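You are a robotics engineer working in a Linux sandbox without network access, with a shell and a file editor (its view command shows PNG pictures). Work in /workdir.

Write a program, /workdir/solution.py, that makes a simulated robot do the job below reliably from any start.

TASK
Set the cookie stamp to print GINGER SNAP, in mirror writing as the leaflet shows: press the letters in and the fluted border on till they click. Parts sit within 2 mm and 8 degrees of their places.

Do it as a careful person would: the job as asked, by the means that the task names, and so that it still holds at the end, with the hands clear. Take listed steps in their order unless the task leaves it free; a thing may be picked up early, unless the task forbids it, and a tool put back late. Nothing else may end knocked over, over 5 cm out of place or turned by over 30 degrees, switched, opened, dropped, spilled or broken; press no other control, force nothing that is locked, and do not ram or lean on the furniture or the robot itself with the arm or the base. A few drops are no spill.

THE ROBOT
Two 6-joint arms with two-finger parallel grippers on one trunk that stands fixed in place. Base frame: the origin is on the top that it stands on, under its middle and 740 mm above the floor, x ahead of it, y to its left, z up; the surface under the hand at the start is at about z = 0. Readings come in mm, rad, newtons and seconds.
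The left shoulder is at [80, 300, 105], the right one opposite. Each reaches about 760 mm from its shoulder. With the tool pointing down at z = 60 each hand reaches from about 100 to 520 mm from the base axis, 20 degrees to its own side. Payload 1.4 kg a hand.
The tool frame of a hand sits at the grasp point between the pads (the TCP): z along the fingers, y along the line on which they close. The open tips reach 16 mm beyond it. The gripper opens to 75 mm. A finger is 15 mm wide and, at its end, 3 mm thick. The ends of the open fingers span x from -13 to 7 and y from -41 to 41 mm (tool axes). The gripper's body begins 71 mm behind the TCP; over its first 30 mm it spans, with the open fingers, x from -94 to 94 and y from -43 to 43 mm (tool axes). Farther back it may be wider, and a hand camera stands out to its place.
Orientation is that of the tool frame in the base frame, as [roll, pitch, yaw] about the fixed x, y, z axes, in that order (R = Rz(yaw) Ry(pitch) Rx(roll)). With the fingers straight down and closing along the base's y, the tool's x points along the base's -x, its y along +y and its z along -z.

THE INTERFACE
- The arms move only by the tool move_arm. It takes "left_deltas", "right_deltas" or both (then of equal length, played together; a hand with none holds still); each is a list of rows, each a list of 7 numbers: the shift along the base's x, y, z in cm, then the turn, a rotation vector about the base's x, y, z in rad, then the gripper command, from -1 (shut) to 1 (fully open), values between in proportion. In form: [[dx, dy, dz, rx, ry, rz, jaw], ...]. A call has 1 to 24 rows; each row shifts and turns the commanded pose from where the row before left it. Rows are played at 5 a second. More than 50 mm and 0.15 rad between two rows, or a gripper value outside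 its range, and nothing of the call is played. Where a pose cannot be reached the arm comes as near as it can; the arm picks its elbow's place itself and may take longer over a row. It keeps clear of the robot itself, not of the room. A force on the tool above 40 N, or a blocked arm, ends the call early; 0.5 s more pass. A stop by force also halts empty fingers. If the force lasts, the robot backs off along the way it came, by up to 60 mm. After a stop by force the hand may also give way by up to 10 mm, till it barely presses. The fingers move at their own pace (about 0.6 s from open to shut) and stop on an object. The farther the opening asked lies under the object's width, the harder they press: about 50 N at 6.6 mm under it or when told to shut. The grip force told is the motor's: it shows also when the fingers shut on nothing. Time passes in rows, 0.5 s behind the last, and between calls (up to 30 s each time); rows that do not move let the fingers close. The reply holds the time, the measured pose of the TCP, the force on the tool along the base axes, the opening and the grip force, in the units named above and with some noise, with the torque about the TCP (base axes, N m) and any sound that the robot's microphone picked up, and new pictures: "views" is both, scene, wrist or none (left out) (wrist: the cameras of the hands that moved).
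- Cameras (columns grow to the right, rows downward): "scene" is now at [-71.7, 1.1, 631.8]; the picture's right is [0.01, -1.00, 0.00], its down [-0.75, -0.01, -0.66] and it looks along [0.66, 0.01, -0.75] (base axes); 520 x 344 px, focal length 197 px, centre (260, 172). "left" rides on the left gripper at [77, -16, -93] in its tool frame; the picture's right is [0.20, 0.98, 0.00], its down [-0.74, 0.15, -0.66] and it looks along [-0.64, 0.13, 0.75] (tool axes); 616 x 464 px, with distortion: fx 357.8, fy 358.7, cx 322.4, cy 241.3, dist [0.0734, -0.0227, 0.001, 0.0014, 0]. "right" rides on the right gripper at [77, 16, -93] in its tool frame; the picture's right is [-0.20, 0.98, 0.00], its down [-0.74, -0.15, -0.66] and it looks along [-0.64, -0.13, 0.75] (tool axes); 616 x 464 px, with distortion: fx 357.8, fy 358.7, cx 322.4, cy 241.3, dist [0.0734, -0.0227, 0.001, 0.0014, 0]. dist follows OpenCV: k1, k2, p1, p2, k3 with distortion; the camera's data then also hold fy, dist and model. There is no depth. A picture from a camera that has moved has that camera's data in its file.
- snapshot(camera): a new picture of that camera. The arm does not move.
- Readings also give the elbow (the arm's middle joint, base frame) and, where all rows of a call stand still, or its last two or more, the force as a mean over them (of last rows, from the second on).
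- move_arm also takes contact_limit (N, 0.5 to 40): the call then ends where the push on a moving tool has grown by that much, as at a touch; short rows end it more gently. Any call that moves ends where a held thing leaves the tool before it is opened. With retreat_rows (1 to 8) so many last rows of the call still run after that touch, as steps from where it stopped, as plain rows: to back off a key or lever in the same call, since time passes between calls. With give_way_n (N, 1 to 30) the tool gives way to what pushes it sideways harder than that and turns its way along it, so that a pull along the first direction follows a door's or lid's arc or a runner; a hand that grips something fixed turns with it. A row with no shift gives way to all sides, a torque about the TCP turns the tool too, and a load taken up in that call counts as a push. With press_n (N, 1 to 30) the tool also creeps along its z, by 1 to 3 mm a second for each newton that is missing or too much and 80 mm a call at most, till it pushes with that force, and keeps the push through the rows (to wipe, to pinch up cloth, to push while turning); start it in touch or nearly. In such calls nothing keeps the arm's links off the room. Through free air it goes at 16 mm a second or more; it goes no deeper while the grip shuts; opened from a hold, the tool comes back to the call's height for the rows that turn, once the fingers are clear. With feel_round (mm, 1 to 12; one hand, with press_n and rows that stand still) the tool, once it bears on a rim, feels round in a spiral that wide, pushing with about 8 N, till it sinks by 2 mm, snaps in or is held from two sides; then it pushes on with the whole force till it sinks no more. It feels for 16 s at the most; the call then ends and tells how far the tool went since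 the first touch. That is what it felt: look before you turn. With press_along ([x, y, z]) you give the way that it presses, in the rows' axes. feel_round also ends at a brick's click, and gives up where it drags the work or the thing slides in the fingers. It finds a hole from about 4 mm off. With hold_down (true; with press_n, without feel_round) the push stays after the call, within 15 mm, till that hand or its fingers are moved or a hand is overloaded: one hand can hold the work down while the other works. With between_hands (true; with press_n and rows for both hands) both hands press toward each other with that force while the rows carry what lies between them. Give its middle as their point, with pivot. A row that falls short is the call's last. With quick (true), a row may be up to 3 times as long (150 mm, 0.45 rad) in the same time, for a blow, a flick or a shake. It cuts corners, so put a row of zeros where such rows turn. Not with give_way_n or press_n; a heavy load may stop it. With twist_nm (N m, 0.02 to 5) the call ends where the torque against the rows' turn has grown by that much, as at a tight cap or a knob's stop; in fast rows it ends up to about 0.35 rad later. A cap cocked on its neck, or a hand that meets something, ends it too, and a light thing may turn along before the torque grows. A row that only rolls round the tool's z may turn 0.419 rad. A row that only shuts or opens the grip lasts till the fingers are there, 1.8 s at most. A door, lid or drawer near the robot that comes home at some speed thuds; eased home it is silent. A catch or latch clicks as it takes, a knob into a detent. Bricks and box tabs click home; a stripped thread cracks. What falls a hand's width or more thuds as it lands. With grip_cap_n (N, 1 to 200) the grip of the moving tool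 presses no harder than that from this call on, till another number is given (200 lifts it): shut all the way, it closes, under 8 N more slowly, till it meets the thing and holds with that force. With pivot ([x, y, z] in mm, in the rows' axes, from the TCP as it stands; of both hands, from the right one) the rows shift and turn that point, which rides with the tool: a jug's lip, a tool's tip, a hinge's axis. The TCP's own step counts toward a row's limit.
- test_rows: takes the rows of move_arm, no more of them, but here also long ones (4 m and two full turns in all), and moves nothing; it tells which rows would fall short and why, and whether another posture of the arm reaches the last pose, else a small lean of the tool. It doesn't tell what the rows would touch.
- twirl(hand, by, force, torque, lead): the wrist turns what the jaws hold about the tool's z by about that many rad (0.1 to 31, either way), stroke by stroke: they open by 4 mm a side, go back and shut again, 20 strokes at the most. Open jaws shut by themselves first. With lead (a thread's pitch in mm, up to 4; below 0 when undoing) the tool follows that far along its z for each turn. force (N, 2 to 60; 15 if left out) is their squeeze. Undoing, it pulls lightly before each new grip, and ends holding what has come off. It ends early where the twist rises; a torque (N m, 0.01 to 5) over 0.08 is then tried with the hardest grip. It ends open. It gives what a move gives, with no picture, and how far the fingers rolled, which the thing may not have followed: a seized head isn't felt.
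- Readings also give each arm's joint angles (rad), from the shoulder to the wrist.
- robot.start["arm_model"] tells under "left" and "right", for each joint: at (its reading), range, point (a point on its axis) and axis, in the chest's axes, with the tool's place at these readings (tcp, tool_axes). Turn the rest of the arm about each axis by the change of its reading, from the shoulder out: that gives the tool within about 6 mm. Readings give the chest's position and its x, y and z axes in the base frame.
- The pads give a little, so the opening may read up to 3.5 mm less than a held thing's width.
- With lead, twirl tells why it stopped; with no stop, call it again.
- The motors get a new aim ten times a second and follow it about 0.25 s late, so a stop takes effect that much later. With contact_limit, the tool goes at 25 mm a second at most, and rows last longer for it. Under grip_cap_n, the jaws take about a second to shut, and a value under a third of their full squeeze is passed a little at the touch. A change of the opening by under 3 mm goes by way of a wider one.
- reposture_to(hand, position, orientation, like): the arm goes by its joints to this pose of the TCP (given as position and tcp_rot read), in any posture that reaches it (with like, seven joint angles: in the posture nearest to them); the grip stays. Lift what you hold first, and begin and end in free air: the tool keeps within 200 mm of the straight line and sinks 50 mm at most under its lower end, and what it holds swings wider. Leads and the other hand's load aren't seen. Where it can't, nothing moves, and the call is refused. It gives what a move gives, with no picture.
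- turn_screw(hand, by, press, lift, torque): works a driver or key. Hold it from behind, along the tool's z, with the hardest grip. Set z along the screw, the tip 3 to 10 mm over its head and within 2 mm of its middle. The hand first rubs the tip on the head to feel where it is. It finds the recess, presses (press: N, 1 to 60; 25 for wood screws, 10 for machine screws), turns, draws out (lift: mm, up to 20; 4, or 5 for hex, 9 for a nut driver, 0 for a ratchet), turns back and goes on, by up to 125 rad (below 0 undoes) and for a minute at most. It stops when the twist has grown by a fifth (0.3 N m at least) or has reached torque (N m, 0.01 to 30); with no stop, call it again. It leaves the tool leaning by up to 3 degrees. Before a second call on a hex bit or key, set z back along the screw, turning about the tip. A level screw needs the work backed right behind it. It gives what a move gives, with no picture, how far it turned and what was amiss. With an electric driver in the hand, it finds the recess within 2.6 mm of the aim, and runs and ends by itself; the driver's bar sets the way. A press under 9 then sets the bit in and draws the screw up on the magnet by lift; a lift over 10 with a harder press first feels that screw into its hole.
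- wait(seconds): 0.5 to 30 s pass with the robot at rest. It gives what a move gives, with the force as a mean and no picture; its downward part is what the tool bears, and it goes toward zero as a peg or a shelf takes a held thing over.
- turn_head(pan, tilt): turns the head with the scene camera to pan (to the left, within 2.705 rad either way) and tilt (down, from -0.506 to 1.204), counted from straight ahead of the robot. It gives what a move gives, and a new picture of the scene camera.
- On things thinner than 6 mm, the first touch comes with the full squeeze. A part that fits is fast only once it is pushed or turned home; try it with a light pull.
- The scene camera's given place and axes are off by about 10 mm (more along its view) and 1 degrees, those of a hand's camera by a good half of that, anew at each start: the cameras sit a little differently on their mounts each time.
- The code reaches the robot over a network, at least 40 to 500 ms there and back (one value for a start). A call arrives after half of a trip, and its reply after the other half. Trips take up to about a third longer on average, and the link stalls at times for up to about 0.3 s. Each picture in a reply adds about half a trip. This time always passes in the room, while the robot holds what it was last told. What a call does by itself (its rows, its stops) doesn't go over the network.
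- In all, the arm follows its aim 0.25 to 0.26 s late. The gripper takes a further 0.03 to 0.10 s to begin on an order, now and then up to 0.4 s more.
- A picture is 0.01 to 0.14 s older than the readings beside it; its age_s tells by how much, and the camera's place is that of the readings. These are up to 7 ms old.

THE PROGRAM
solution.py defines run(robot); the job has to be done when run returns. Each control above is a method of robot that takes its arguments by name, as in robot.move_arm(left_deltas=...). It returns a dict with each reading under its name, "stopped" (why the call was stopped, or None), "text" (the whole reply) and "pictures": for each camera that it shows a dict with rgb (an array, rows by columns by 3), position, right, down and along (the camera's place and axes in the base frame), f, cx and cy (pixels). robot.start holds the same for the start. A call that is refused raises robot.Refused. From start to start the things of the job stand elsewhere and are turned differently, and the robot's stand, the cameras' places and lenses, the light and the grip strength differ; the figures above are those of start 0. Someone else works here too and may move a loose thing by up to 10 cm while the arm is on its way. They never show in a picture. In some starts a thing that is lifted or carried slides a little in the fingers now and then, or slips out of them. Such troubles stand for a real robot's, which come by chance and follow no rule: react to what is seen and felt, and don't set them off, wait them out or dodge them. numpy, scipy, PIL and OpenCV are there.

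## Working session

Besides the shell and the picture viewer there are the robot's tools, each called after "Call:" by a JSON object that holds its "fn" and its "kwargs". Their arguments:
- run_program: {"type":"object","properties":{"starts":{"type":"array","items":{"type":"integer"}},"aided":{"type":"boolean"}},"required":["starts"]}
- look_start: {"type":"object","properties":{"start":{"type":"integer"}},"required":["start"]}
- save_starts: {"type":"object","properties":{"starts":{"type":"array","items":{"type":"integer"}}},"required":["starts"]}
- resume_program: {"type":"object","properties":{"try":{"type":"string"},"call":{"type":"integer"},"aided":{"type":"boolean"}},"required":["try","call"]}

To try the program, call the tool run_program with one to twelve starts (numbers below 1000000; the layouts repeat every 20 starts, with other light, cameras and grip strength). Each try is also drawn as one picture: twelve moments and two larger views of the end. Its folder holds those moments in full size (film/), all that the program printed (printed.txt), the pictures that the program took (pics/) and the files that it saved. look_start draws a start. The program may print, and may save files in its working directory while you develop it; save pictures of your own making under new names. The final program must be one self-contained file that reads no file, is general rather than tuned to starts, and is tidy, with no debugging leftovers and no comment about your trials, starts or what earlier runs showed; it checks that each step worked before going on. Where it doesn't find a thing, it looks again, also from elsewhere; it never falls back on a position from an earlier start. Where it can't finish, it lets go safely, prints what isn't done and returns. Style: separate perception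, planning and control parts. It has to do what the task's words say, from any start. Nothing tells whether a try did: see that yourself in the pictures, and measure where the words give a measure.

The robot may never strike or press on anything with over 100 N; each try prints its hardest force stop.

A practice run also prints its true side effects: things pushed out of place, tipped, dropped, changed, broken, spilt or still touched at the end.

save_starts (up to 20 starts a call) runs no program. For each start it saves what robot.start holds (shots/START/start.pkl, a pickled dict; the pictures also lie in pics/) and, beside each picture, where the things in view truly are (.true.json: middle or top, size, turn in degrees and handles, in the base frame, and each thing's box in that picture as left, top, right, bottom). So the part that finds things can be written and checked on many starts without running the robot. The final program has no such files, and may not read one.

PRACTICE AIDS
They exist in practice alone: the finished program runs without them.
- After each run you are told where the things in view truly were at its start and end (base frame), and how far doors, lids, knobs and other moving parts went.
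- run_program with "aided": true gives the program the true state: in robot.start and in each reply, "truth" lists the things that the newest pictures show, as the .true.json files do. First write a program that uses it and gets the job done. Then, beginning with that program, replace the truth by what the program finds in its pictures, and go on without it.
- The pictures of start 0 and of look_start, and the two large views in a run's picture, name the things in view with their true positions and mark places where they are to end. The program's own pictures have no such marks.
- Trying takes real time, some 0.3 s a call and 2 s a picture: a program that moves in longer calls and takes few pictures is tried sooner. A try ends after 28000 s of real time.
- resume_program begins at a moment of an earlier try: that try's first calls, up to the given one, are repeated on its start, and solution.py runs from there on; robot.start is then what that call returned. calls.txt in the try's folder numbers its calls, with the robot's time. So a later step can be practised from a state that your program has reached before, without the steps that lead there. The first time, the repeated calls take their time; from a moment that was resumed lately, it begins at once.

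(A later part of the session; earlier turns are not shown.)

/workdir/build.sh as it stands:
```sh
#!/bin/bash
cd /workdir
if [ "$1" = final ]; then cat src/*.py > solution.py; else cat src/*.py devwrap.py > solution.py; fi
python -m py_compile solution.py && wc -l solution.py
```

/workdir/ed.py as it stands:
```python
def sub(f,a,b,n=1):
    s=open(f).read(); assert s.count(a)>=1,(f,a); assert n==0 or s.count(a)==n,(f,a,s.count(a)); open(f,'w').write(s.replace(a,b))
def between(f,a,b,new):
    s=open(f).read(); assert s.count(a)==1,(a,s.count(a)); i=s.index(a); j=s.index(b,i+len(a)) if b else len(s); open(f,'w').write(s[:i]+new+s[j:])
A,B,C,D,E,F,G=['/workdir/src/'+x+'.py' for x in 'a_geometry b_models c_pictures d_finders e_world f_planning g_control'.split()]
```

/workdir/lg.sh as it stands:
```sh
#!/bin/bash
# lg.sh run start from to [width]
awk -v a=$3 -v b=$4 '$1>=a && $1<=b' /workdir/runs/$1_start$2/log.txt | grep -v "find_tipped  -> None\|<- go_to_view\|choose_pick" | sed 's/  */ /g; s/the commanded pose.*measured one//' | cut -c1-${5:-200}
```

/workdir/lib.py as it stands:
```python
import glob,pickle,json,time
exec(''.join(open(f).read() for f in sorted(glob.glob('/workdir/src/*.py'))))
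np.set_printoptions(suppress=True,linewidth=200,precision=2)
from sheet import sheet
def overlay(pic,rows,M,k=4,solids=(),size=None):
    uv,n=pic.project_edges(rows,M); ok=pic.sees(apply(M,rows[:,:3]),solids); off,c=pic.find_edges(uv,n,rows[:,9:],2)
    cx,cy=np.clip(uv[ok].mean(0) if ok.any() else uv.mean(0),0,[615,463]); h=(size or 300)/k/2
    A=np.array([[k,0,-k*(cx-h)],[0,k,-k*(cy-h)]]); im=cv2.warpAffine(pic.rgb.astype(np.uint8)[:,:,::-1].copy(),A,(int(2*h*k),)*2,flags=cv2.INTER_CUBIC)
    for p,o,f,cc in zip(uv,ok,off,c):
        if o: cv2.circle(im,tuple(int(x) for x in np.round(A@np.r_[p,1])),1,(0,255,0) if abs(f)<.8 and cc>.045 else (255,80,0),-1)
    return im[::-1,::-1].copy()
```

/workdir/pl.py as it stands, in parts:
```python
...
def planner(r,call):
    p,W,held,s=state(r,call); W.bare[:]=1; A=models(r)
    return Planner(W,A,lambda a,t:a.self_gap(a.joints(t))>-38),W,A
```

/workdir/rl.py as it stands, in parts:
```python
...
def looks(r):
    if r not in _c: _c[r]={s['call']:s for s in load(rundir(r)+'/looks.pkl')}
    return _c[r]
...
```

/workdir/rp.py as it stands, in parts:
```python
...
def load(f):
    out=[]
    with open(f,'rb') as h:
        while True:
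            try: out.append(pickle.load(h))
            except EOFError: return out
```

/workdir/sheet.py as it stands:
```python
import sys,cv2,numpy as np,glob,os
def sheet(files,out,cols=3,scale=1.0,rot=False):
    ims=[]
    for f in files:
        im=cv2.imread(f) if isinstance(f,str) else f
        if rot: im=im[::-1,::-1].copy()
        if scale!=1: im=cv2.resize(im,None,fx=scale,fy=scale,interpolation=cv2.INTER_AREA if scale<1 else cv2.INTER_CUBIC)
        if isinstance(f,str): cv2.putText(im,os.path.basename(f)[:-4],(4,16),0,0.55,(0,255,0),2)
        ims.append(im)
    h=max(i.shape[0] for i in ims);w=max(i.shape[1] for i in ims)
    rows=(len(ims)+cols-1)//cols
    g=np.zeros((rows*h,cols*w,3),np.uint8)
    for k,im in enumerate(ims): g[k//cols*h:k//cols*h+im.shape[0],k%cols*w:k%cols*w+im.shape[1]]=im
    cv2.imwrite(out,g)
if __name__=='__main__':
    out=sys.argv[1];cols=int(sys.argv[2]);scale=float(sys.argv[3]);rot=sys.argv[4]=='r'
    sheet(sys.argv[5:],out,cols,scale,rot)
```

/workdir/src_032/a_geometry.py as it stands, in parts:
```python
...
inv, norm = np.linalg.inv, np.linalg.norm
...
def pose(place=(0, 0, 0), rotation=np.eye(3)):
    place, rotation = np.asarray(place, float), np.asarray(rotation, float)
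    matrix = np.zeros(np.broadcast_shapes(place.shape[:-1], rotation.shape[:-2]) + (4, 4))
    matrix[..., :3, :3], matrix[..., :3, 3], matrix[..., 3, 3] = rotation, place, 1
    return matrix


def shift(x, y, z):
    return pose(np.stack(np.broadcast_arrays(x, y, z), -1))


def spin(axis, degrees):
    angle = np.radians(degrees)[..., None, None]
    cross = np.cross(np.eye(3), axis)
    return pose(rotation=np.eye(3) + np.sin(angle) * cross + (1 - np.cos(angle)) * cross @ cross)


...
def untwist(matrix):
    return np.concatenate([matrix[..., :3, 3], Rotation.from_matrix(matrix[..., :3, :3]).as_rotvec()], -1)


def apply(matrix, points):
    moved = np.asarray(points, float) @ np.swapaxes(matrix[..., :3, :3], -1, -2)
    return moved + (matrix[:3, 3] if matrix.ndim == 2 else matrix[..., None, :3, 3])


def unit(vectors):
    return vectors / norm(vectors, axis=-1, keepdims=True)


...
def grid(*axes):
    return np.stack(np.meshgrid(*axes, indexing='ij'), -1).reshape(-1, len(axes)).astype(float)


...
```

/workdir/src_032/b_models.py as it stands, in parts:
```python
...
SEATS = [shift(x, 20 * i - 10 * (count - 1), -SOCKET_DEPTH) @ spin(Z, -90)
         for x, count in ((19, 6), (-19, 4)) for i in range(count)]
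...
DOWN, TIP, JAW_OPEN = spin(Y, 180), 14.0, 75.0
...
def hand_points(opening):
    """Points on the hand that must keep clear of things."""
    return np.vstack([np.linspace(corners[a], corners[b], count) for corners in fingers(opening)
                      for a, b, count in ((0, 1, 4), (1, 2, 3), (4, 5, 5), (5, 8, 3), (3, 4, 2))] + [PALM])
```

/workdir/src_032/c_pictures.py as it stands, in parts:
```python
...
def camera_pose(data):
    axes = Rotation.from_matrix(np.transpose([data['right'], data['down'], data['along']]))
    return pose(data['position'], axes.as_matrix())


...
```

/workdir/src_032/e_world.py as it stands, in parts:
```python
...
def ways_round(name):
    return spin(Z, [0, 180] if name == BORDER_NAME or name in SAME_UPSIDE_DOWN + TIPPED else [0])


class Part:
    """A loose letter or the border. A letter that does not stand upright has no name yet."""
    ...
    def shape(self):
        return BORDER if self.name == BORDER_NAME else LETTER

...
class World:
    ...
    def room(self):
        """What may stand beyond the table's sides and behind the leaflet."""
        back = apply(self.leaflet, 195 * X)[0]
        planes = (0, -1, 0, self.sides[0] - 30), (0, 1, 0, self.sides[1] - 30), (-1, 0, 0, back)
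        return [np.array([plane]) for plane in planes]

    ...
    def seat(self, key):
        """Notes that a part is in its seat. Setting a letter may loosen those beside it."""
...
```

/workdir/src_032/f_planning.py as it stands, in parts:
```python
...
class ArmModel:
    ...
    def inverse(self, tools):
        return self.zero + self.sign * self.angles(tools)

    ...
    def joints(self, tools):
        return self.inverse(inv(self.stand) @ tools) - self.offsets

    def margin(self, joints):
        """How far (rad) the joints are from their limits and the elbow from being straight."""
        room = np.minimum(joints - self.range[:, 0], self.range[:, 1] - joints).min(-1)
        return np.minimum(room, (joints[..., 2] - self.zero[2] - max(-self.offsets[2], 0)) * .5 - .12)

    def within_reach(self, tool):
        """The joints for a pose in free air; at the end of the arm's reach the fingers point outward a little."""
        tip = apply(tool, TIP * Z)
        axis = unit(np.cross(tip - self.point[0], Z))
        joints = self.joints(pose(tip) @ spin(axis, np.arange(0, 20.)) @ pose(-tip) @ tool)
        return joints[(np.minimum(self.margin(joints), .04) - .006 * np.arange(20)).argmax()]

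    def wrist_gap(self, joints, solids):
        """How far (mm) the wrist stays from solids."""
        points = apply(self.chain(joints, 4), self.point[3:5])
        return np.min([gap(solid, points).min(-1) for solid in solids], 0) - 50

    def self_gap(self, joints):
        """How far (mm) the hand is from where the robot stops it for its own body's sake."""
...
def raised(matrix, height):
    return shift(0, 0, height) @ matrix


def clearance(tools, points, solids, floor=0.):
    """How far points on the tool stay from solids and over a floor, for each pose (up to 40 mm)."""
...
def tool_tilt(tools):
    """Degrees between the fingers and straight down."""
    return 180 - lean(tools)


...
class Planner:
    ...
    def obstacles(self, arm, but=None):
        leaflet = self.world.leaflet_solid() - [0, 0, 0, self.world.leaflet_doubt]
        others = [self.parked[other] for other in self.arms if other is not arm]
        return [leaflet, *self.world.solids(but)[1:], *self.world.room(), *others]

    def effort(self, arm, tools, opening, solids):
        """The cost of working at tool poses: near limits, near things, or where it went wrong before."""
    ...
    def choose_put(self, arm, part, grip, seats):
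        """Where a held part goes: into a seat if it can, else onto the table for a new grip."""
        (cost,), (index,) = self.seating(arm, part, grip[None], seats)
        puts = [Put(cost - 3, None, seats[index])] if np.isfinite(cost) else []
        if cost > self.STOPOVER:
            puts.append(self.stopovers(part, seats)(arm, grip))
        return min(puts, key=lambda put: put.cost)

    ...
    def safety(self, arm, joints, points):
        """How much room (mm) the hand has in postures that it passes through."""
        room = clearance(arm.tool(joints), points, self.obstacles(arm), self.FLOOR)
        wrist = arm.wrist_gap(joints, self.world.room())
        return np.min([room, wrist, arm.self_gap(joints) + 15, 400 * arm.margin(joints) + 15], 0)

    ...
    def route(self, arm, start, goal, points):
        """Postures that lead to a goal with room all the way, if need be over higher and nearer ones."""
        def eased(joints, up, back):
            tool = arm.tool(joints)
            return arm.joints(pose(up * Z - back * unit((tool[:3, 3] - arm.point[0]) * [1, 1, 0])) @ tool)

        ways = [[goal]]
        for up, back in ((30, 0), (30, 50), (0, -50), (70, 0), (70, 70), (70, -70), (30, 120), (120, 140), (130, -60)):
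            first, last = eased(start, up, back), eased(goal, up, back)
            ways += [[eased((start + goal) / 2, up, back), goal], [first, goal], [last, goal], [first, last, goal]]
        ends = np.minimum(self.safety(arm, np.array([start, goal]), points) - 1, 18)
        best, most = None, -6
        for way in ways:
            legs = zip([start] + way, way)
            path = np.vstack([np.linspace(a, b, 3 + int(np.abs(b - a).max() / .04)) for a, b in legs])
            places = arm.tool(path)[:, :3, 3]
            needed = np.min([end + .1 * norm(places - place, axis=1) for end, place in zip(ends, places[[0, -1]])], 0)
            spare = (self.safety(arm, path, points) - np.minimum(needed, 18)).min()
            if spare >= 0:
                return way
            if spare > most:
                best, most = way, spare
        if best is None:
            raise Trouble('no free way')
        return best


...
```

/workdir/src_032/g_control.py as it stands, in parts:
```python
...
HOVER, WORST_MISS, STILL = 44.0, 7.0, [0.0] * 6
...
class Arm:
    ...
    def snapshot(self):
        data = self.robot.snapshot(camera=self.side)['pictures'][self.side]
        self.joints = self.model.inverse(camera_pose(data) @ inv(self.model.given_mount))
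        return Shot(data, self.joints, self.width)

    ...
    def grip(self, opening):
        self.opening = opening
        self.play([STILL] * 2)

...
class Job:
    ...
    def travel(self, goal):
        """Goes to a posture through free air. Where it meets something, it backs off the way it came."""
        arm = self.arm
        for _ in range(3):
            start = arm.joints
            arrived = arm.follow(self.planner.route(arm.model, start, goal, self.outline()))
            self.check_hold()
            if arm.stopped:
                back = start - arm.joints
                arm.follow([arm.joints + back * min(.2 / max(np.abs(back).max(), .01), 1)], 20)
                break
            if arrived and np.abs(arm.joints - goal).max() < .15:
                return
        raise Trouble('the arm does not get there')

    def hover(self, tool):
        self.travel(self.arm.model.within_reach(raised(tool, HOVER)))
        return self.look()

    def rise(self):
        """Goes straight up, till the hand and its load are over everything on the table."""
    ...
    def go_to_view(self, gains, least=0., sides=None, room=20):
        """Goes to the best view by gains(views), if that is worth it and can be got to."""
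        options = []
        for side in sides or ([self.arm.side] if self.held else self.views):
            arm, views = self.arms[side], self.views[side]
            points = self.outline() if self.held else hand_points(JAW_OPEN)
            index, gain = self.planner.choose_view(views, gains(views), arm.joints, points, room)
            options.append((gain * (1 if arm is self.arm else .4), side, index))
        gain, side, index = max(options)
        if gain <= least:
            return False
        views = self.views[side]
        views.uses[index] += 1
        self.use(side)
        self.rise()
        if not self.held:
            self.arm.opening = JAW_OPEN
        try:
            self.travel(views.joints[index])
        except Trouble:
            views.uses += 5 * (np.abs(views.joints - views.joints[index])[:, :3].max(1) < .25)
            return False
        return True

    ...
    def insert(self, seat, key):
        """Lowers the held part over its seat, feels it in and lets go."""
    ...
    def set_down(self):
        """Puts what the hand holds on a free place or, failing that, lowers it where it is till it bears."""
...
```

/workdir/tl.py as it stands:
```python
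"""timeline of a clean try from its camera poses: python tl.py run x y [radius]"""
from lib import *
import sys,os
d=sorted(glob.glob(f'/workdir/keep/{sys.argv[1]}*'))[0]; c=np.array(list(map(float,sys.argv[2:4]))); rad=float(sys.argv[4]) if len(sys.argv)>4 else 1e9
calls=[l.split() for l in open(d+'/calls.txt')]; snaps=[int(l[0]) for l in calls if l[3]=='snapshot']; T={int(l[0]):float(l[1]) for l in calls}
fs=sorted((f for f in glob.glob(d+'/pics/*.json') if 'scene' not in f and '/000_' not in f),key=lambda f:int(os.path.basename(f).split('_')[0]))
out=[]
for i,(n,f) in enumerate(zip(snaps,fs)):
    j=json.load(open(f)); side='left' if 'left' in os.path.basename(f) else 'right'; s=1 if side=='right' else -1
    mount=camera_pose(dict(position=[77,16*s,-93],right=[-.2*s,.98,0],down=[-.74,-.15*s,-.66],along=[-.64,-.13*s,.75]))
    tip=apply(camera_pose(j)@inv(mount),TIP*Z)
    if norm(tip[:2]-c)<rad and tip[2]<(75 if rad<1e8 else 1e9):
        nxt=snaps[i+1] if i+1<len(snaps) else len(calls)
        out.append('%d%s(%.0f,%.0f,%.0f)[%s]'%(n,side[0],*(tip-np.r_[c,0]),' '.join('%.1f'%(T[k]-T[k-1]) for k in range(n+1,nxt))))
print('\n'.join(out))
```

Call:
{"fn": "resume_program", "kwargs": {"try": "runs/032_start5005", "call": 239, "aided": true}}

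```text
start 5005: the program ran to its end; ended at 521 s after 10 calls; force stops 0; side effects: stamp letter is still touched; picture: runs/033_start5005/film.png
truly, at the start (base frame, mm): cookie stamp block middle [345.0, -110.0, 17.0], turned -90.0 degrees; letter g block middle [298.0, 6.0, 13.0], turned -14.0 degrees; letter i block middle [382.0, -247.0, 13.0], turned 25.0 degrees; letter n block middle [429.0, 295.0, 17.0], turned 11.0 degrees; letter e block middle [197.0, -27.0, 13.0], turned 114.0 degrees; letter r block middle [221.0, -335.0, 17.0], turned -162.0 degrees; letter s block middle [457.0, -117.0, 13.0], turned 126.0 degrees; letter n block middle [156.0, -496.0, 17.0], turned 49.0 degrees; letter a block middle [489.0, 144.0, 13.0], turned 89.0 degrees; letter p block middle [408.0, 200.0, 17.0], turned 179.0 degrees; fluted border middle [337.0, -411.0, 18.0], turned 83.0 degrees; letter pan middle [305.0, 219.0, 6.0], turned -94.0 degrees; border pan middle [290.0, -426.0, 6.0], turned -100.0 degrees; cookie stamp leaflet middle [596.0, -130.0, 133.0], turned -90.0 degrees
truly, at the end (base frame, mm): cookie stamp block middle [345.0, -110.0, 17.0], turned -90.0 degrees; letter g block middle [364.0, -100.0, 37.0], turned -91.0 degrees; letter i block middle [364.0, -140.0, 37.0], turned 90.0 degrees; letter n block middle [429.0, 295.0, 17.0], turned 11.0 degrees; letter g block middle [364.0, -160.0, 37.0], turned -90.0 degrees; letter e block middle [364.0, -80.0, 37.0], turned -90.0 degrees; letter r block middle [366.0, -59.0, 53.0], turned -91.0 degrees; letter s block middle [457.0, -117.0, 13.0], turned 126.0 degrees; letter n block middle [364.0, -120.0, 37.0], turned 90.0 degrees; letter a block middle [489.0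, 144.0, 13.0], turned 89.0 degrees; letter p block middle [408.0, 200.0, 17.0], turned 179.0 degrees; fluted border middle [337.0, -411.0, 18.0], turned 83.0 degrees; cookie stamp leaflet middle [596.0, -130.0, 133.0], turned -90.0 degrees; letter pan middle [305.0, 219.0, 6.0], turned -94.0 degrees; border pan middle [290.0, -426.0, 6.0], turned -100.0 degrees
239 {'clock': 505.5, 'heard': 'pop', 'stopped': 'stopped in row 3 (right hand): it sank and bears again, or is held from two sides; the commanded pose is now the measured one', 'right_position': [367.1, -68.6, 53.5], 'right_contact_force': [0.1, 1.1, 1.3], 'right_grip_width': 18.7}
snapshot keys ['stopped', 'text', 'taken', 'truth'] None taken
still {'clock': 507.7, 'heard': None, 'stopped': None, 'right_position': [367.0, -68.6, 53.5], 'right_contact_force': [-0.3, 0.2, 0.6], 'right_grip_width': 18.7}
pull {'clock': 509.3, 'heard': 'pop', 'stopped': None, 'right_position': [367.1, -68.7, 54.8], 'right_contact_force': [-2.5, -0.7, -1.1], 'right_grip_width': 18.7}
pull {'clock': 510.9, 'heard': None, 'stopped': None, 'right_position': [367.2, -68.5, 57.3], 'right_contact_force': [-2.2, -0.6, -0.5], 'right_grip_width': 18.7}
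pull {'clock': 512.5, 'heard': None, 'stopped': None, 'right_position': [367.3, -68.7, 59.0], 'right_contact_force': [-1.6, -0.1, -1.5], 'right_grip_width': 18.7}
pull {'clock': 514.2, 'heard': None, 'stopped': None, 'right_position': [367.1, -68.4, 61.0], 'right_contact_force': [0.8, 0.2, 0.3], 'right_grip_width': 18.7}
pull {'clock': 515.8, 'heard': None, 'stopped': None, 'right_position': [366.9, -68.2, 63.0], 'right_contact_force': [-0.3, 0.6, -1.7], 'right_grip_width': 18.7}
pull {'clock': 517.4, 'heard': None, 'stopped': None, 'right_position': [367.7, -67.6, 65.7], 'right_contact_force': [-0.1, -0.6, -0.7], 'right_grip_width': 18.7}
pull {'clock': 519.0, 'heard': None, 'stopped': None, 'right_position': [367.5, -68.0, 68.4], 'right_contact_force': [0.1, -1.2, -0.9], 'right_grip_width': 18.7}
pull {'clock': 520.7, 'heard': None, 'stopped': None, 'right_position': [368.1, -68.2, 70.5], 'right_contact_force': [-0.6, 0.9, -0.7], 'right_grip_width': 18.7}
```

```bash
cd /workdir && cp final_032.py solution.py && md5sum solution.py
```

```text
f01e2081e29539efd088651f669776b8  solution.py
```

```bash
cd /workdir && cat keep/02[4-9]_*/log.txt | grep " hear " | sed 's/.* hear //' | sort | uniq -c | sort -rn; cat keep/02[4-9]_*/printed.txt | grep -o "clicked [0-9]*" | sort | uniq -c; python tl.py 032_start5005 345 -110 | awk -F'[rl]' '$1>=492 && $1<=548' | cut -c1-70; python - <<'E'
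from lib import *
import os
d='keep/032_start5005'; calls=[l.split() for l in open(d+'/calls.txt')]; snaps=[int(l[0]) for l in calls if l[3]=='snapshot']
fs=sorted((f for f in glob.glob(d+'/pics/*.json') if 'scene' not in f and '/000_' not in f),key=lambda f:int(os.path.basename(f).split('_')[0]))
F=dict(zip(snaps,fs))
for n in (237,240): j=json.load(open(F[n])); print(n,{k:j[k] for k in ('position','right','down','along')})
E
```

```text
    569 snap -> None
     21 pop -> None
      6 pop, snap -> None
      4 snap, pop -> None
      1 thud -> None
      1 clicked 0
     49 clicked 11
      1 clicked 9
493r(21,49,60)[2.7 1.5 1.8]
497r(-22,-32,96)[2.2 1.5]
500r(-17,-32,71)[2.0 1.2]
503r(-17,-33,58)[2.2 1.6 1.4 1.3]
508r(-20,-12,97)[2.5 1.4]
511r(-19,-10,72)[2.2 1.2]
514r(-18,-11,58)[2.0 1.6 1.5 1.2]
519r(-19,7,95)[2.1 1.2]
522r(-18,9,72)[2.1 1.2]
525r(-19,9,59)[2.3 1.6 1.5 1.2 1.4]
531r(-17,28,97)[2.4 1.2]
534r(-16,28,72)[2.3 1.2]
537r(-18,29,59)[2.7 1.4 4.1]
541r(-26,-366,63)[2.1 2.0]
544r(-25,-364,23)[1.8 1.2]
547r(-26,-362,23)[2.3 2.2]
237 {'position': [353.9, -145.1, 162.4], 'right': [-0.9717, 0.2307, 0.0496], 'down': [0.2084, 0.7407, 0.6387], 'along': [0.1106, 0.631, -0.7679]}
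240 {'position': [355.3, -142.7, 150.4], 'right': [-0.9661, 0.2471, 0.0748], 'down': [0.239, 0.7465, 0.621], 'along': [0.0976, 0.6178, -0.7802]}
```

```bash
cd /workdir && cat > solution.py <<'E'
import numpy as np
from scipy.spatial.transform import Rotation as R
def cam(d):
    m=np.eye(4); m[:3,:3]=R.from_matrix(np.transpose([d['right'],d['down'],d['along']])).as_matrix(); m[:3,3]=d['position']; return m
def tool(r):
    m=np.eye(4); m[:3,:3]=R.from_euler('xyz',r['right_tcp_rot']).as_matrix(); m[:3,3]=r['right_position']; return m
def show(tag, r):
    print(tag, {k: r.get(k) for k in ('heard', 'stopped', 'right_position', 'right_contact_force', 'right_grip_width')})
def run(robot):
    jaw=2*34/75-1
    r=robot.move_arm(right_deltas=[[0]*6+[jaw]]*3)
    mount=np.linalg.inv(tool(r))@cam(robot.snapshot(camera='right')['pictures']['right'])
    goal=cam({'position': [355.3, -142.7, 150.4], 'right': [-0.9661, 0.2471, 0.0748], 'down': [0.239, 0.7465, 0.621], 'along': [0.0976, 0.6178, -0.7802]})@np.linalg.inv(mount)
    for h in (50,50,35,25,25,16,8,3,0):
        t=tool(r); d=np.r_[(goal[:3,3]+[0,0,h]-t[:3,3])/10,R.from_matrix(goal[:3,:3]@t[:3,:3].T).as_rotvec()]
        n=int(max(np.linalg.norm(d[:3])/1.2,np.linalg.norm(d[3:])/.14))+1
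        r=robot.move_arm(right_deltas=[[*map(float,d/n),jaw]]*n+[[0]*6+[jaw]])
        if r.get('heard'): show('on the way',r)
    show('round it',r)
    show('grip',robot.move_arm(right_deltas=[[0]*6+[-1]]*2))
    for i in range(3):
        show('pull', robot.move_arm(right_deltas=[[0, 0, .25, 0, 0, 0, -1]] + [[0]*6+[-1]]*2))
    show('back', robot.move_arm(right_deltas=[[0]*6+[-1]]*8, press_n=8, press_along=[0,0,-1]))
    robot.move_arm(right_deltas=[[0]*6+[jaw]]*2); robot.move_arm(right_deltas=[[0,0,1,0,0,0,jaw]]*5)
E
```

```text
(no output)
```

Call:
{"fn": "resume_program", "kwargs": {"try": "runs/032_start5005", "call": 539, "aided": true}}

```text
start 5005: the program ran to its end; ended at 1042 s after 18 calls; force stops 0; side effects: none; picture: runs/034_start5005/film.png
truly, at the start (base frame, mm): cookie stamp block middle [345.0, -110.0, 17.0], turned -90.0 degrees; letter g block middle [298.0, 6.0, 13.0], turned -14.0 degrees; letter i block middle [382.0, -247.0, 13.0], turned 25.0 degrees; letter n block middle [429.0, 295.0, 17.0], turned 11.0 degrees; letter e block middle [197.0, -27.0, 13.0], turned 114.0 degrees; letter r block middle [221.0, -335.0, 17.0], turned -162.0 degrees; letter s block middle [457.0, -117.0, 13.0], turned 126.0 degrees; letter n block middle [156.0, -496.0, 17.0], turned 49.0 degrees; letter a block middle [489.0, 144.0, 13.0], turned 89.0 degrees; letter p block middle [408.0, 200.0, 17.0], turned 179.0 degrees; fluted border middle [337.0, -411.0, 18.0], turned 83.0 degrees; letter pan middle [305.0, 219.0, 6.0], turned -94.0 degrees; border pan middle [290.0, -426.0, 6.0], turned -100.0 degrees; cookie stamp leaflet middle [596.0, -130.0, 133.0], turned -90.0 degrees
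truly, at the end (base frame, mm): cookie stamp block middle [345.0, -110.0, 17.0], turned -90.0 degrees; letter g block middle [364.0, -100.0, 37.0], turned -91.0 degrees; letter i block middle [364.0, -140.0, 37.0], turned 90.0 degrees; letter n block middle [326.0, -120.0, 37.0], turned -90.0 degrees; letter g block middle [364.0, -160.0, 37.0], turned -90.0 degrees; letter e block middle [364.0, -80.0, 37.0], turned -90.0 degrees; letter r block middle [364.0, -60.0, 37.0], turned -91.0 degrees; letter s block middle [326.0, -140.0, 37.0], turned -90.0 degrees; letter n block middle [364.0, -120.0, 37.0], turned 90.0 degrees; letter a block middle [326.0, -100.0, 37.0], turned -89.0 degrees; letter p block middle [326.0, -80.0, 37.0], turned -92.0 degrees; fluted border middle [337.0, -411.0, 18.0], turned 83.0 degrees; cookie stamp leaflet middle [596.0, -130.0, 133.0], turned -90.0 degrees; letter pan middle [305.0, 219.0, 6.0], turned -94.0 degrees; border pan middle [290.0, -426.0, 6.0], turned -100.0 degrees
round it {'heard': None, 'stopped': None, 'right_position': [366.9, -68.2, 54.7], 'right_contact_force': [0.0, 0.0, 1.1], 'right_grip_width': 34.0}
grip {'heard': None, 'stopped': None, 'right_position': [366.4, -68.8, 54.2], 'right_contact_force': [2.1, 2.6, 5.1], 'right_grip_width': 18.9}
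pull {'heard': None, 'stopped': None, 'right_position': [366.4, -68.7, 54.5], 'right_contact_force': [-3.6, -2.9, -4.3], 'right_grip_width': 18.9}
pull {'heard': 'pop', 'stopped': None, 'right_position': [366.8, -68.6, 56.9], 'right_contact_force': [-1.8, -0.8, -0.8], 'right_grip_width': 18.9}
pull {'heard': None, 'stopped': None, 'right_position': [366.8, -68.6, 58.8], 'right_contact_force': [-1.2, -1.4, -0.9], 'right_grip_width': 18.9}
back {'heard': 'snap', 'stopped': None, 'right_position': [366.3, -68.6, 53.4], 'right_contact_force': [-0.6, 0.5, 6.3], 'right_grip_width': 18.9}
```

```bash
cd /workdir && cp final_032.py solution.py && md5sum solution.py
```

```text
f01e2081e29539efd088651f669776b8  solution.py
```

```bash
cd /workdir && md5sum solution.py && cat > tl2.py <<'E'
"""low visits of the hand in a clean try: python tl2.py run..."""
from lib import *
import sys,os
def visits(d):
    calls=[l.split() for l in open(d+'/calls.txt')]; snaps=[int(l[0]) for l in calls if l[3]=='snapshot']
    fs=sorted((f for f in glob.glob(d+'/pics/*.json') if 'scene' not in f and '/000_' not in f),key=lambda f:int(os.path.basename(f).split('_')[0]))
    out=[]
    for n,f in zip(snaps,fs):
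        j=json.load(open(f)); side='left' if 'left' in os.path.basename(f) else 'right'; s=1 if side=='right' else -1
        mount=camera_pose(dict(position=[77,16*s,-93],right=[-.2*s,.98,0],down=[-.74,-.15*s,-.66],along=[-.64,-.13*s,.75]))
        out.append((n,side[0],apply(camera_pose(j)@inv(mount),TIP*Z),f[:-4]+'png'))
    return out
if __name__=='__main__':
    d=sorted(glob.glob(f'/workdir/keep/{sys.argv[1]}*'))[0]
    print(' '.join('%d%s(%.0f,%.0f,%.0f)'%(n,s,*t) for n,s,t,_ in visits(d) if int(sys.argv[2])<=n<=int(sys.argv[3]) and t[2]<float(sys.argv[4])))
E
python tl2.py 032_start5009 0 900 62
```

```text
f01e2081e29539efd088651f669776b8  solution.py
80r(209,-395,23) 93r(368,-51,56) 100r(485,-215,62) 104r(485,-214,18) 106r(485,-213,15) 120r(367,-30,56) 129r(251,117,19) 141r(367,-8,56) 148l(390,381,59) 153l(392,379,19) 156l(390,378,18) 169l(367,2,62) 178l(378,338,23) 181l(378,339,21) 193l(367,25,58) 210r(250,-266,19) 233l(200,-6,59) 239l(201,-2,17) 242l(198,-1,17) 254l(367,42,57) 264l(448,271,18) 266l(446,269,20) 278l(330,-37,59) 367r(89,-151,15) 378l(462,-31,60) 389l(467,-27,17) 391l(465,-28,18) 403l(328,-1,55) 415l(488,180,15) 417l(486,181,19) 429l(330,23,60) 445r(368,-43,60) 455r(366,-23,60) 465r(367,-3,61) 511r(328,-25,59) 522l(330,-4,61) 615r(87,-146,62) 618r(90,-151,16) 645r(195,13,17) 657r(328,-8,56) 659r(328,-9,41) 672r(327,-3,60) 686r(368,-45,57) 696r(366,-24,61) 717l(368,-5,62) 727l(366,15,61) 737l(366,38,60) 749r(330,-24,60) 772l(329,16,61) 781r(364,-376,23) 783r(363,-378,19) 795r(336,-74,56) 811l(347,-14,61)
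```

View /workdir/keep/032_start5009/film.png

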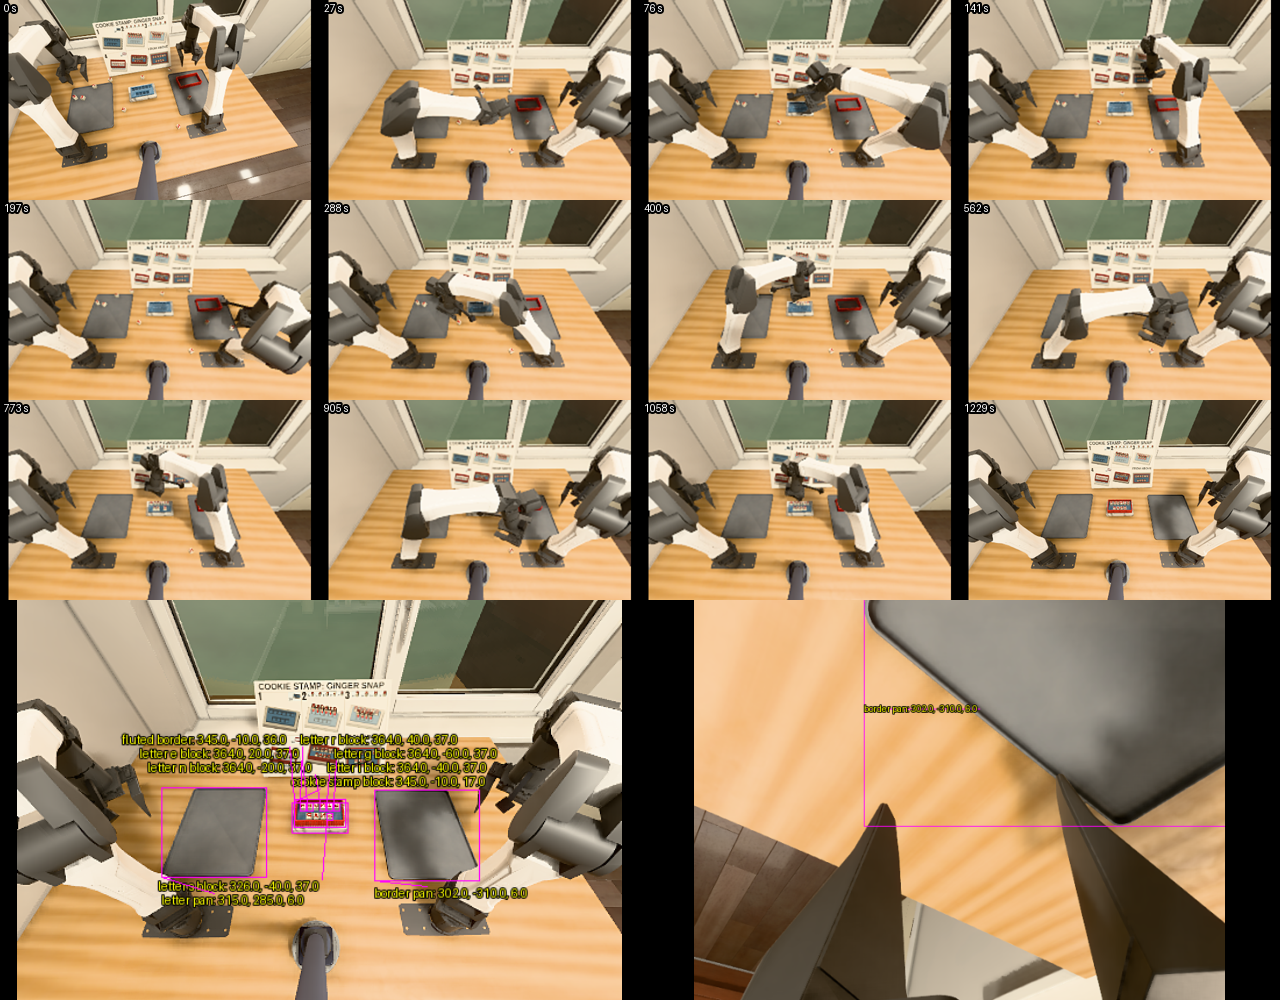

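```bash
cd /workdir && python tl2.py 032_start5009 280 378 999; echo; python tl2.py 032_start5009 540 645 999; echo; awk '$1>=282 && $1<=372 {printf "%s:%s ", $1, substr($4,1,1)}' keep/032_start5009/calls.txt; echo; grep -n "N(9\|N(8\|N(10" keep/029_start109/log.txt | grep -v SEE | sed 's/  */ /g' | cut -c1-170 | head; grep TROUBLE keep/029_start109/log.txt
```

```text
282l(328,-35,76) 284l(494,124,100) 286l(433,113,114) 288l(152,-135,109) 362r(90,-146,62) 367r(89,-151,15) 370r(89,-153,76) 378l(462,-31,60)

615r(87,-146,62) 618r(90,-151,16) 621r(90,-152,76) 623r(189,11,73) 628r(188,8,76) 642r(195,11,64) 645r(195,13,17)

282:s 283:m 284:s 285:m 286:s 287:m 288:s 289:t 290:t 291:t 292:t 293:t 294:t 295:t 296:t 297:t 298:t 299:t 300:t 301:t 302:t 303:t 304:t 305:t 306:t 307:t 308:t 309:t 310:t 311:t 312:t 313:t 314:t 315:t 316:t 317:t 318:t 319:t 320:t 321:t 322:t 323:t 324:t 325:t 326:t 327:t 328:t 329:t 330:t 331:t 332:t 333:t 334:t 335:t 336:t 337:t 338:t 339:t 340:t 341:t 342:t 343:t 344:t 345:t 346:t 347:t 348:t 349:t 350:t 351:t 352:t 353:t 354:t 355:t 356:t 357:t 358:t 359:m 360:m 361:m 362:s 363:m 364:m 365:m 366:m 367:s 368:m 369:m 370:s 371:m 372:m 
208: 151 223 choose_pick -> Pick 9.6 right N(88.4,-158.6,-0.7 h111 l1) (88.7,-159.5,14.6 tilt6)
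377: 349 466 choose_pick -> Pick 9.8 right N(88.4,-158.6,-0.7 h111 l1) (88.4,-158.8,15.1 tilt11)
378: 349 466 pick_up Pick 9.8 right N(88.4,-158.6,-0.7 h111 l1) (88.4,-158.8,15.1 tilt11)
 375   519        TROUBLE it is not where it was
```

```bash
cd /workdir && cat pl.py; awk '$1>=366 && $1<=379' keep/032_start5009/calls.txt | tr '\n' ';'; echo; ./lg.sh 029 109 349 385 190 | grep -v find_tipped | head -24
```

```text
"""planner as it was in a run"""
from cr import *
def models(r):
    st,R=start_of(r); out=[]
    for side in ('left','right'):
        m=ArmModel(st,side); cs=[c for c,s in looks(r).items() if s['side']==side and c>40][:12]
        J=np.array([m.inverse(camera_pose(data(r,c))@inv(m.given_mount)) for c in cs]); T=np.array([looks(r)[c]['tool'] for c in cs])
        def f(v):
            m.offsets,m.stand=v[:6],twist(v[6:]); return np.r_[(untwist(inv(T)@m.tool(J))*np.repeat([1,200],3)).ravel(),v*np.repeat([.1,.001,.1],[6,3,3])]
        b=least_squares(f,np.zeros(12)); f(b.x); m.mount=inv(T[0])@looks(r)[cs[0]]['camera']; out.append(m)
    return out
def planner(r,call):
    p,W,held,s=state(r,call); W.bare[:]=1; A=models(r)
    return Planner(W,A,lambda a,t:a.self_gap(a.joints(t))>-38),W,A
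366 603.9 s move_arm;367 604.2 s snapshot;368 606.4 s move_arm;369 608.4 s move_arm;370 608.8 s snapshot;371 618.6 s move_arm;372 620.2 s move_arm;373 621.8 s move_arm;374 623.2 s move_arm;375 625.1 s move_arm;376 628.4 s move_arm;377 633.0 s move_arm;378 633.3 s snapshot;379 635.8 s move_arm;
 349 466 pick_up Pick 9.8 right N(88.4,-158.6,-0.7 h111 l1) (88.4,-158.8,15.1 tilt11)
 350 477 hover_over 
 352 482 SEE#352 nostamp N(89,-158|1.5) | known PAbN 0.6s
 353 483 settle (88.8,-157.5,35.5 tilt10) err [1.6 0.5 0.8] n 1 True
 354 485 settle (88.8,-157.5,15.5 tilt10) err [0.9 0.1 0.3] n 1 True
 355 485 SEE#355 nostamp N(89,-159|1.5) | known PAbN 0.7s
 358 489 SEE#358 nostamp | known PAb | held N(90.2,-159.3,55.4 h113 l1) True grip[ 1. 0.5 -28.7 -0.1 -11.6 -0. ] 0.6s
 358 489 choose_put -> Put 2.0 False (-19.0,-10.0,-10.0 h90 l0)
 358 489 insert (-19.0,-10.0,-10.0 h90 l0) 7
 358 489 line_up [33 28] [23 19 15]
 360 492 SEE#360 st(340.4,-11.3,34.4 h-0 l0) A(458,-28|1.5) | known PAb | held N(322.2,-19.7,69.2 h90 l1) True grip[ 0.7 0.4 -28.4 0.4 -12.5 0.4] 1.0s
 362 495 lower (33, 28) err [0.9 0.4 0.6] True
 363 495 SEE#363 st(341.0,-12.3,35.1 h-1 l0) A(459,-29|1.5) | known PAb | held N(322.3,-20.2,52.6 h90 l1) True grip[ 0.6 0.5 -28.4 0.8 -12.4 0.5] 1.0s
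 366 499 lower (23, 19, 15) err [0.7 0.7 0.3] True
 367 499 SEE#367 st(339.4,-11.4,35.2 h-0 l0) A(457,-28|1.5) | known PAb | held N(321.5,-22.7,39.2 h90 l0) True grip[ 0.4 0.5 -28.2 0.9 -12.5 0.6] 0.9s
 368 501 lower [13.5] err [1.8 0.3 0.3] True
 369 506 ** move_arm ['it sank and bears again, or is held from two sides; the comm', 'snap'] ([326.7, -10.9, 54.4], [2.3, 2.2, 2.7], 19.0) 3
 369 506 hear snap -> None
 369 506 push 3 -> None
 369 506 let_go 
 371 509 <- let_go N(320.6,-21.8,23.8 h89 l0)
 372 509 SEE#372 st(340.8,-12.9,35.7 h-1 l0) A(458,-30|1.5) | known PAb 0.9s
 372 509 <- install True
 372 509 in_seat 7
```

```bash
cd /workdir && cat > _q.py <<'E'
from pl import *
from tl2 import visits
r='029_start109'; PL,W,A=planner(r,358); m=A[1]; s=looks(r)[358]; held=Part(*s['held']); grip=s['grip']
f=[v for v in visits('keep/032_start5009') if v[0] in (370,621)]
for n,_,_,png in f:
    j=json.load(open(png[:-3]+'json')); J=m.inverse(camera_pose(j)@inv(m.given_mount)); T=m.tool(J)
    g=pose(grip[:3,3],(inv(held.pose)@T)[:3,:3]); 
    g=min((spin(Z,a)@g for a in (0,)),key=lambda x:0); 
    part=Part('N',T@inv(g)); pts=np.r_[hand_points(19),apply(inv(g),part.shape.points[::3,:3])]
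    print(n,'J',J,'tilt %.0f'%tool_tilt(T),'margin %.3f'%m.margin(J),'self %.1f'%m.self_gap(J),'safety',PL.safety(m,J[None],pts),'grip',untwist(inv(DOWN)@g)*np.repeat([1,57.3],3))
    put=PL.choose_put(m,part,g,SEATS[7]@ways_round('N')); print(' put',put.cost,put.pose is not None and P(put.pose),put.seat is not None)
    for goal in ([raised(put.pose@g,10)] if put.pose is not None else [])+([W.stamp@put.seat@g] if put.seat is not None else []):
        G=m.within_reach(raised(goal,HOVER)); path=np.linspace(J,G,12)
        print(' self',m.self_gap(path)+15,'\n marg',400*m.margin(path)+15,'\n clear',clearance(m.tool(path),pts,PL.obstacles(m),32),'\n wrist',m.wrist_gap(path,W.room()))
        try: print(' route',len(PL.route(m,J,G,pts)))
        except Trouble as e: print(' ',e)
J=m.joints(s['tool']); print('109: J',J,m.margin(J),m.self_gap(J),W.sides)
E
python _q.py; python - <<'E'
import cv2,sys
sys.path.insert(0,'/workdir')
from tl2 import *
V={v[0]:v for v in visits('keep/032_start5009')}
cv2.imwrite('tmp/a.png',np.vstack([np.hstack([cv2.resize(cv2.imread(V[n][3])[::-1,::-1],None,fx=.75,fy=.75) for n in row]) for row in ((362,367,370),(621,623,628))]))
E
```

```text
370 J [ 1.11 -0.29  2.24  1.25  1.49  0.63] tilt 6 margin 0.283 self 21.4 safety [27.09] grip [  1.01   0.49 -28.75  -3.94   4.6   90.99]
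 put 10.388364234908217 (190.0,0.0,0.0 h60 l0) False
 self [36.36 39.97 38.97 32.58 16.77  4.04 -4.17 -6.5  -2.35  7.72 22.45 40.49] 
 marg [128.05 132.13 136.22 140.3  144.38 148.47 152.55 156.63 160.71 164.8  168.88 172.96] 
 clear [27.09 29.27 30.93 32.06 32.67 32.76 32.3  31.32 29.79 27.73 25.13 22.02] 
 wrist [493.37 495.13 486.77 478.11 469.16 459.95 450.47 440.76 430.82 420.68 410.36 399.87]
  no free way
621 J [ 1.1  -0.27  2.22  1.26  1.49  0.62] tilt 7 margin 0.279 self 24.0 safety [27.29] grip [  1.01   0.49 -28.75  -4.27   5.36  90.8 ]
 put 10.405555528207021 (190.0,0.0,0.0 h60 l0) False
 self [39.02 40.59 39.97 32.42 17.11  4.9  -2.84 -4.84 -0.59  9.37 23.84 41.55] 
 marg [126.51 130.56 134.61 138.66 142.71 146.76 150.81 154.86 158.91 162.96 167.01 171.06] 
 clear [27.29 29.25 30.74 31.73 32.24 32.27 31.79 30.83 29.36 27.4  24.95 22.02] 
 wrist [497.32 491.56 483.25 474.66 465.79 456.68 447.32 437.74 427.95 417.97 407.81 397.51]
 route 2
109: J [ 1.4  -0.51  2.34  1.12  1.44 -0.65] 0.4162628699898998 -12.64278259760512 [np.int64(685), np.int64(700)]
```

View /workdir/tmp/a.png

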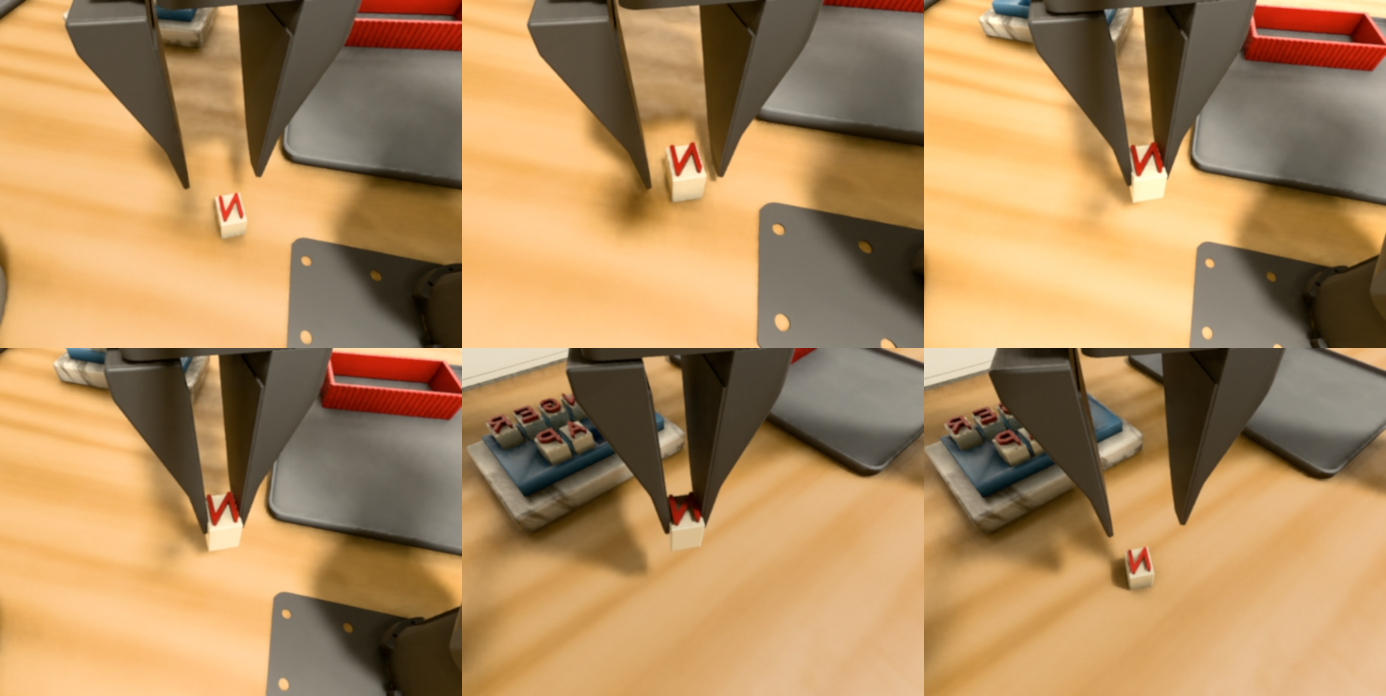

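```bash
cd /workdir && cat > _q.py <<'E'
from pl import *
from tl2 import visits
def route(self, arm, start, goal, points, mode):
    def eased(joints, up, back):
        tool = arm.tool(joints)
        return arm.joints(pose(up * Z - back * unit((tool[:3, 3] - arm.point[0]) * [1, 1, 0])) @ tool)
    ways = [[goal]]
    for up, back in ((30, 0), (30, 50), (0, -50), (70, 0), (70, 70), (70, -70), (30, 120), (120, 140), (130, -60)):
        first, last = eased(start, up, back), eased(goal, up, back)
        ways += [[eased((start + goal) / 2, up, back), goal], [first, goal], [last, goal], [first, last, goal]]
    if mode==1:
        roll = np.eye(6)[5] * (goal - start)
        ways += [[start + roll, goal], [goal - roll, goal]]
    if mode==2:
        for share, rolled, up, swing in grid([.5, 1, 0], [0, 1], [0, 70], [0, -.3, .3]):
            via = start + np.r_[[share] * 5, rolled] * (goal - start) + swing * np.eye(6)[0]
            ways.append([eased(via, up, 0), goal])
    if mode==3:
        for up, swing in grid([0, 70], [0, -.3, .3, -.6, .6]):
            for share in (.5, 1, 0):
                via = eased(start + share * (goal - start) + swing * np.eye(6)[0], up, 0)
                ways.append([np.r_[via[:5], start[5]], np.r_[via[:5], goal[5]], goal])
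    ends = np.minimum(self.safety(arm, np.array([start, goal]), points) - 1, 18)
    most = -99
    for way in ways:
        legs = zip([start] + way, way)
        path = np.vstack([np.linspace(a, b, 3 + int(np.abs(b - a).max() / .04)) for a, b in legs])
        places = arm.tool(path)[:, :3, 3]
        needed = np.min([end + .1 * norm(places - place, axis=1) for end, place in zip(ends, places[[0, -1]])], 0)
        spare = (self.safety(arm, path, points) - np.minimum(needed, 18)).min()
        if spare >= 0: return 0
        most=max(most,spare)
    return most
rng=np.random.default_rng(0); res=[]
for r in ['029_start109','027_start1007','027_start1012','027_start1017','027_start1019','027_start1005','027_start1004','026_start202']:
    c=sorted(looks(r)); PL,W,A=planner(r,c[len(c)//6]); 
    for m in A:
        pts=hand_points(34); n=6000
        T=shift(rng.uniform(70,520,n),np.sign(m.point[0,1])*rng.uniform(-150,480,n),17)@spin(Z,rng.uniform(-180,180,n))@spin(Y,rng.uniform(-25,25,n))@DOWN@shift(0,0,-TIP)
        cost=PL.effort(m,T,34,PL.obstacles(m)); hard=T[(cost>1)&(cost<9)][:50]; easy=T[cost<3][-50:]
        for k,(a,b) in enumerate(zip(hard,easy)):
            s=m.within_reach(raised(a,HOVER)); g=PL.parking[m] if k%4==0 else m.within_reach(raised(b,HOVER+10))
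            if k%2: s,g=g,s
            x=route(PL,m,s,g,pts,0); res.append([x]+[route(PL,m,s,g,pts,k) if x<0 else 0 for k in (1,2,3)])
res=np.array(res); print(len(res),'tight',(res<0).sum(0),'none',(res<=-6).sum(0))
E
time python _q.py
```

```text
800 tight [18 16  6  4] none [11 10  4  4]
real	0m47.155s
user	0m46.919s
sys	0m0.171s
```

```bash
cd /workdir && cat > tmp/e1.py <<'E'
import sys; sys.path.insert(0,'/workdir')
from ed import *
sub(F,'''        """Postures that lead to a goal with room all the way, if need be over higher and nearer ones."""
''','''        """Postures that lead to a goal with room all the way: straight, by a detour, or with a halt to turn the hand."""
'''.replace('Postures that lead to a goal with room all the way: straight, by a detour, or with a halt to turn the hand.','Postures that lead to a goal with room all the way: straight, by a detour, or halting to turn the hand.'))
sub(F,'''[first, goal], [last, goal], [first, last, goal]]
''','''[first, goal], [last, goal], [first, last, goal]]
        for up, swing, share in grid([0, 70], [0, -.3, .3, -.6, .6], [.5, 1, 0]):
            halt = eased(start + share * (goal - start) + swing * np.eye(6)[0], up, 0)[:5]
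            ways.append([np.r_[halt, start[5]], np.r_[halt, goal[5]], goal])
''')
sub(G,'''        arm = self.arm
        self.hover(raised(matrix @ self.grip, 10))
''','''        arm = self.arm
        self.planner.failures.append((arm.model, matrix @ self.grip))
        self.hover(raised(matrix @ self.grip, 10))
        self.planner.failures.pop()
''')
E
python tmp/e1.py && diff -r src src_032; cat > _q.py <<'E'
from pl import *
from tl2 import visits
r='029_start109'; PL,W,A=planner(r,358); m=A[1]; s=looks(r)[358]; held=Part(*s['held']); grip=s['grip']
for n,_,_,png in [v for v in visits('keep/032_start5009') if v[0] in (370,621)]:
    j=json.load(open(png[:-3]+'json')); J=m.inverse(camera_pose(j)@inv(m.given_mount)); T=m.tool(J)
    g=pose(grip[:3,3],(inv(held.pose)@T)[:3,:3]); part=Part('N',T@inv(g)); pts=np.r_[hand_points(19),apply(inv(g),part.shape.points[::3,:3])]
    PL.failures.clear()
    for _ in range(3):
        put=PL.choose_put(m,part,g,SEATS[7]@ways_round('N')); G=m.within_reach(raised(put.pose@g,HOVER+10)); way=PL.route(m,J,G,pts)
        path=np.vstack([np.linspace(a,b,15) for a,b in zip([J]+way,way)])
        print(n,'%.1f'%put.cost,P(put.pose),len(way),'least room %.1f'%PL.safety(m,path,pts).min()); PL.failures.append((m,put.pose@g))
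E
python _q.py; ./build.sh; awk 'length>120' src/*.py | wc -l
```

```text
diff -r src/f_planning.py src_032/f_planning.py
349c349
<         """Postures that lead to a goal with room all the way: straight, by a detour, or halting to turn the hand."""
---
>         """Postures that lead to a goal with room all the way, if need be over higher and nearer ones."""
358,360d357
<         for up, swing, share in grid([0, 70], [0, -.3, .3, -.6, .6], [.5, 1, 0]):
<             halt = eased(start + share * (goal - start) + swing * np.eye(6)[0], up, 0)[:5]
<             ways.append([np.r_[halt, start[5]], np.r_[halt, goal[5]], goal])
diff -r src/g_control.py src_032/g_control.py
396d395
<         self.planner.failures.append((arm.model, matrix @ self.grip))
398d396
<         self.planner.failures.pop()
370 10.4 (190.0,0.0,0.0 h60 l0) 3 least room 20.7
370 10.4 (190.0,0.0,0.0 h90 l0) 2 least room 18.7
370 10.4 (190.0,0.0,0.0 h120 l0) 1 least room 22.0
621 10.4 (190.0,0.0,0.0 h60 l0) 3 least room 20.7
621 10.4 (190.0,0.0,0.0 h90 l0) 2 least room 19.3
621 10.4 (190.0,0.0,0.0 h120 l0) 1 least room 22.0
2266 solution.py
0
```

```bash
cd /workdir && cat > tmp/e1.py <<'E'
import sys; sys.path.insert(0,'/workdir')
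from ed import *
sub(G,'''            except Trouble:
                self.rise()
        self.set_down()
''','''            except Trouble as trouble:
                print(f'Setback with {name}: {trouble}.')
                self.rise()
        self.set_down()
''')
E
python tmp/e1.py && ./build.sh final && cp solution.py final_035.py && cp -r src src_035 && md5sum solution.py
```

```text
2166 solution.py
523f5397ddbff941faed0d8d773a723e  solution.py
```

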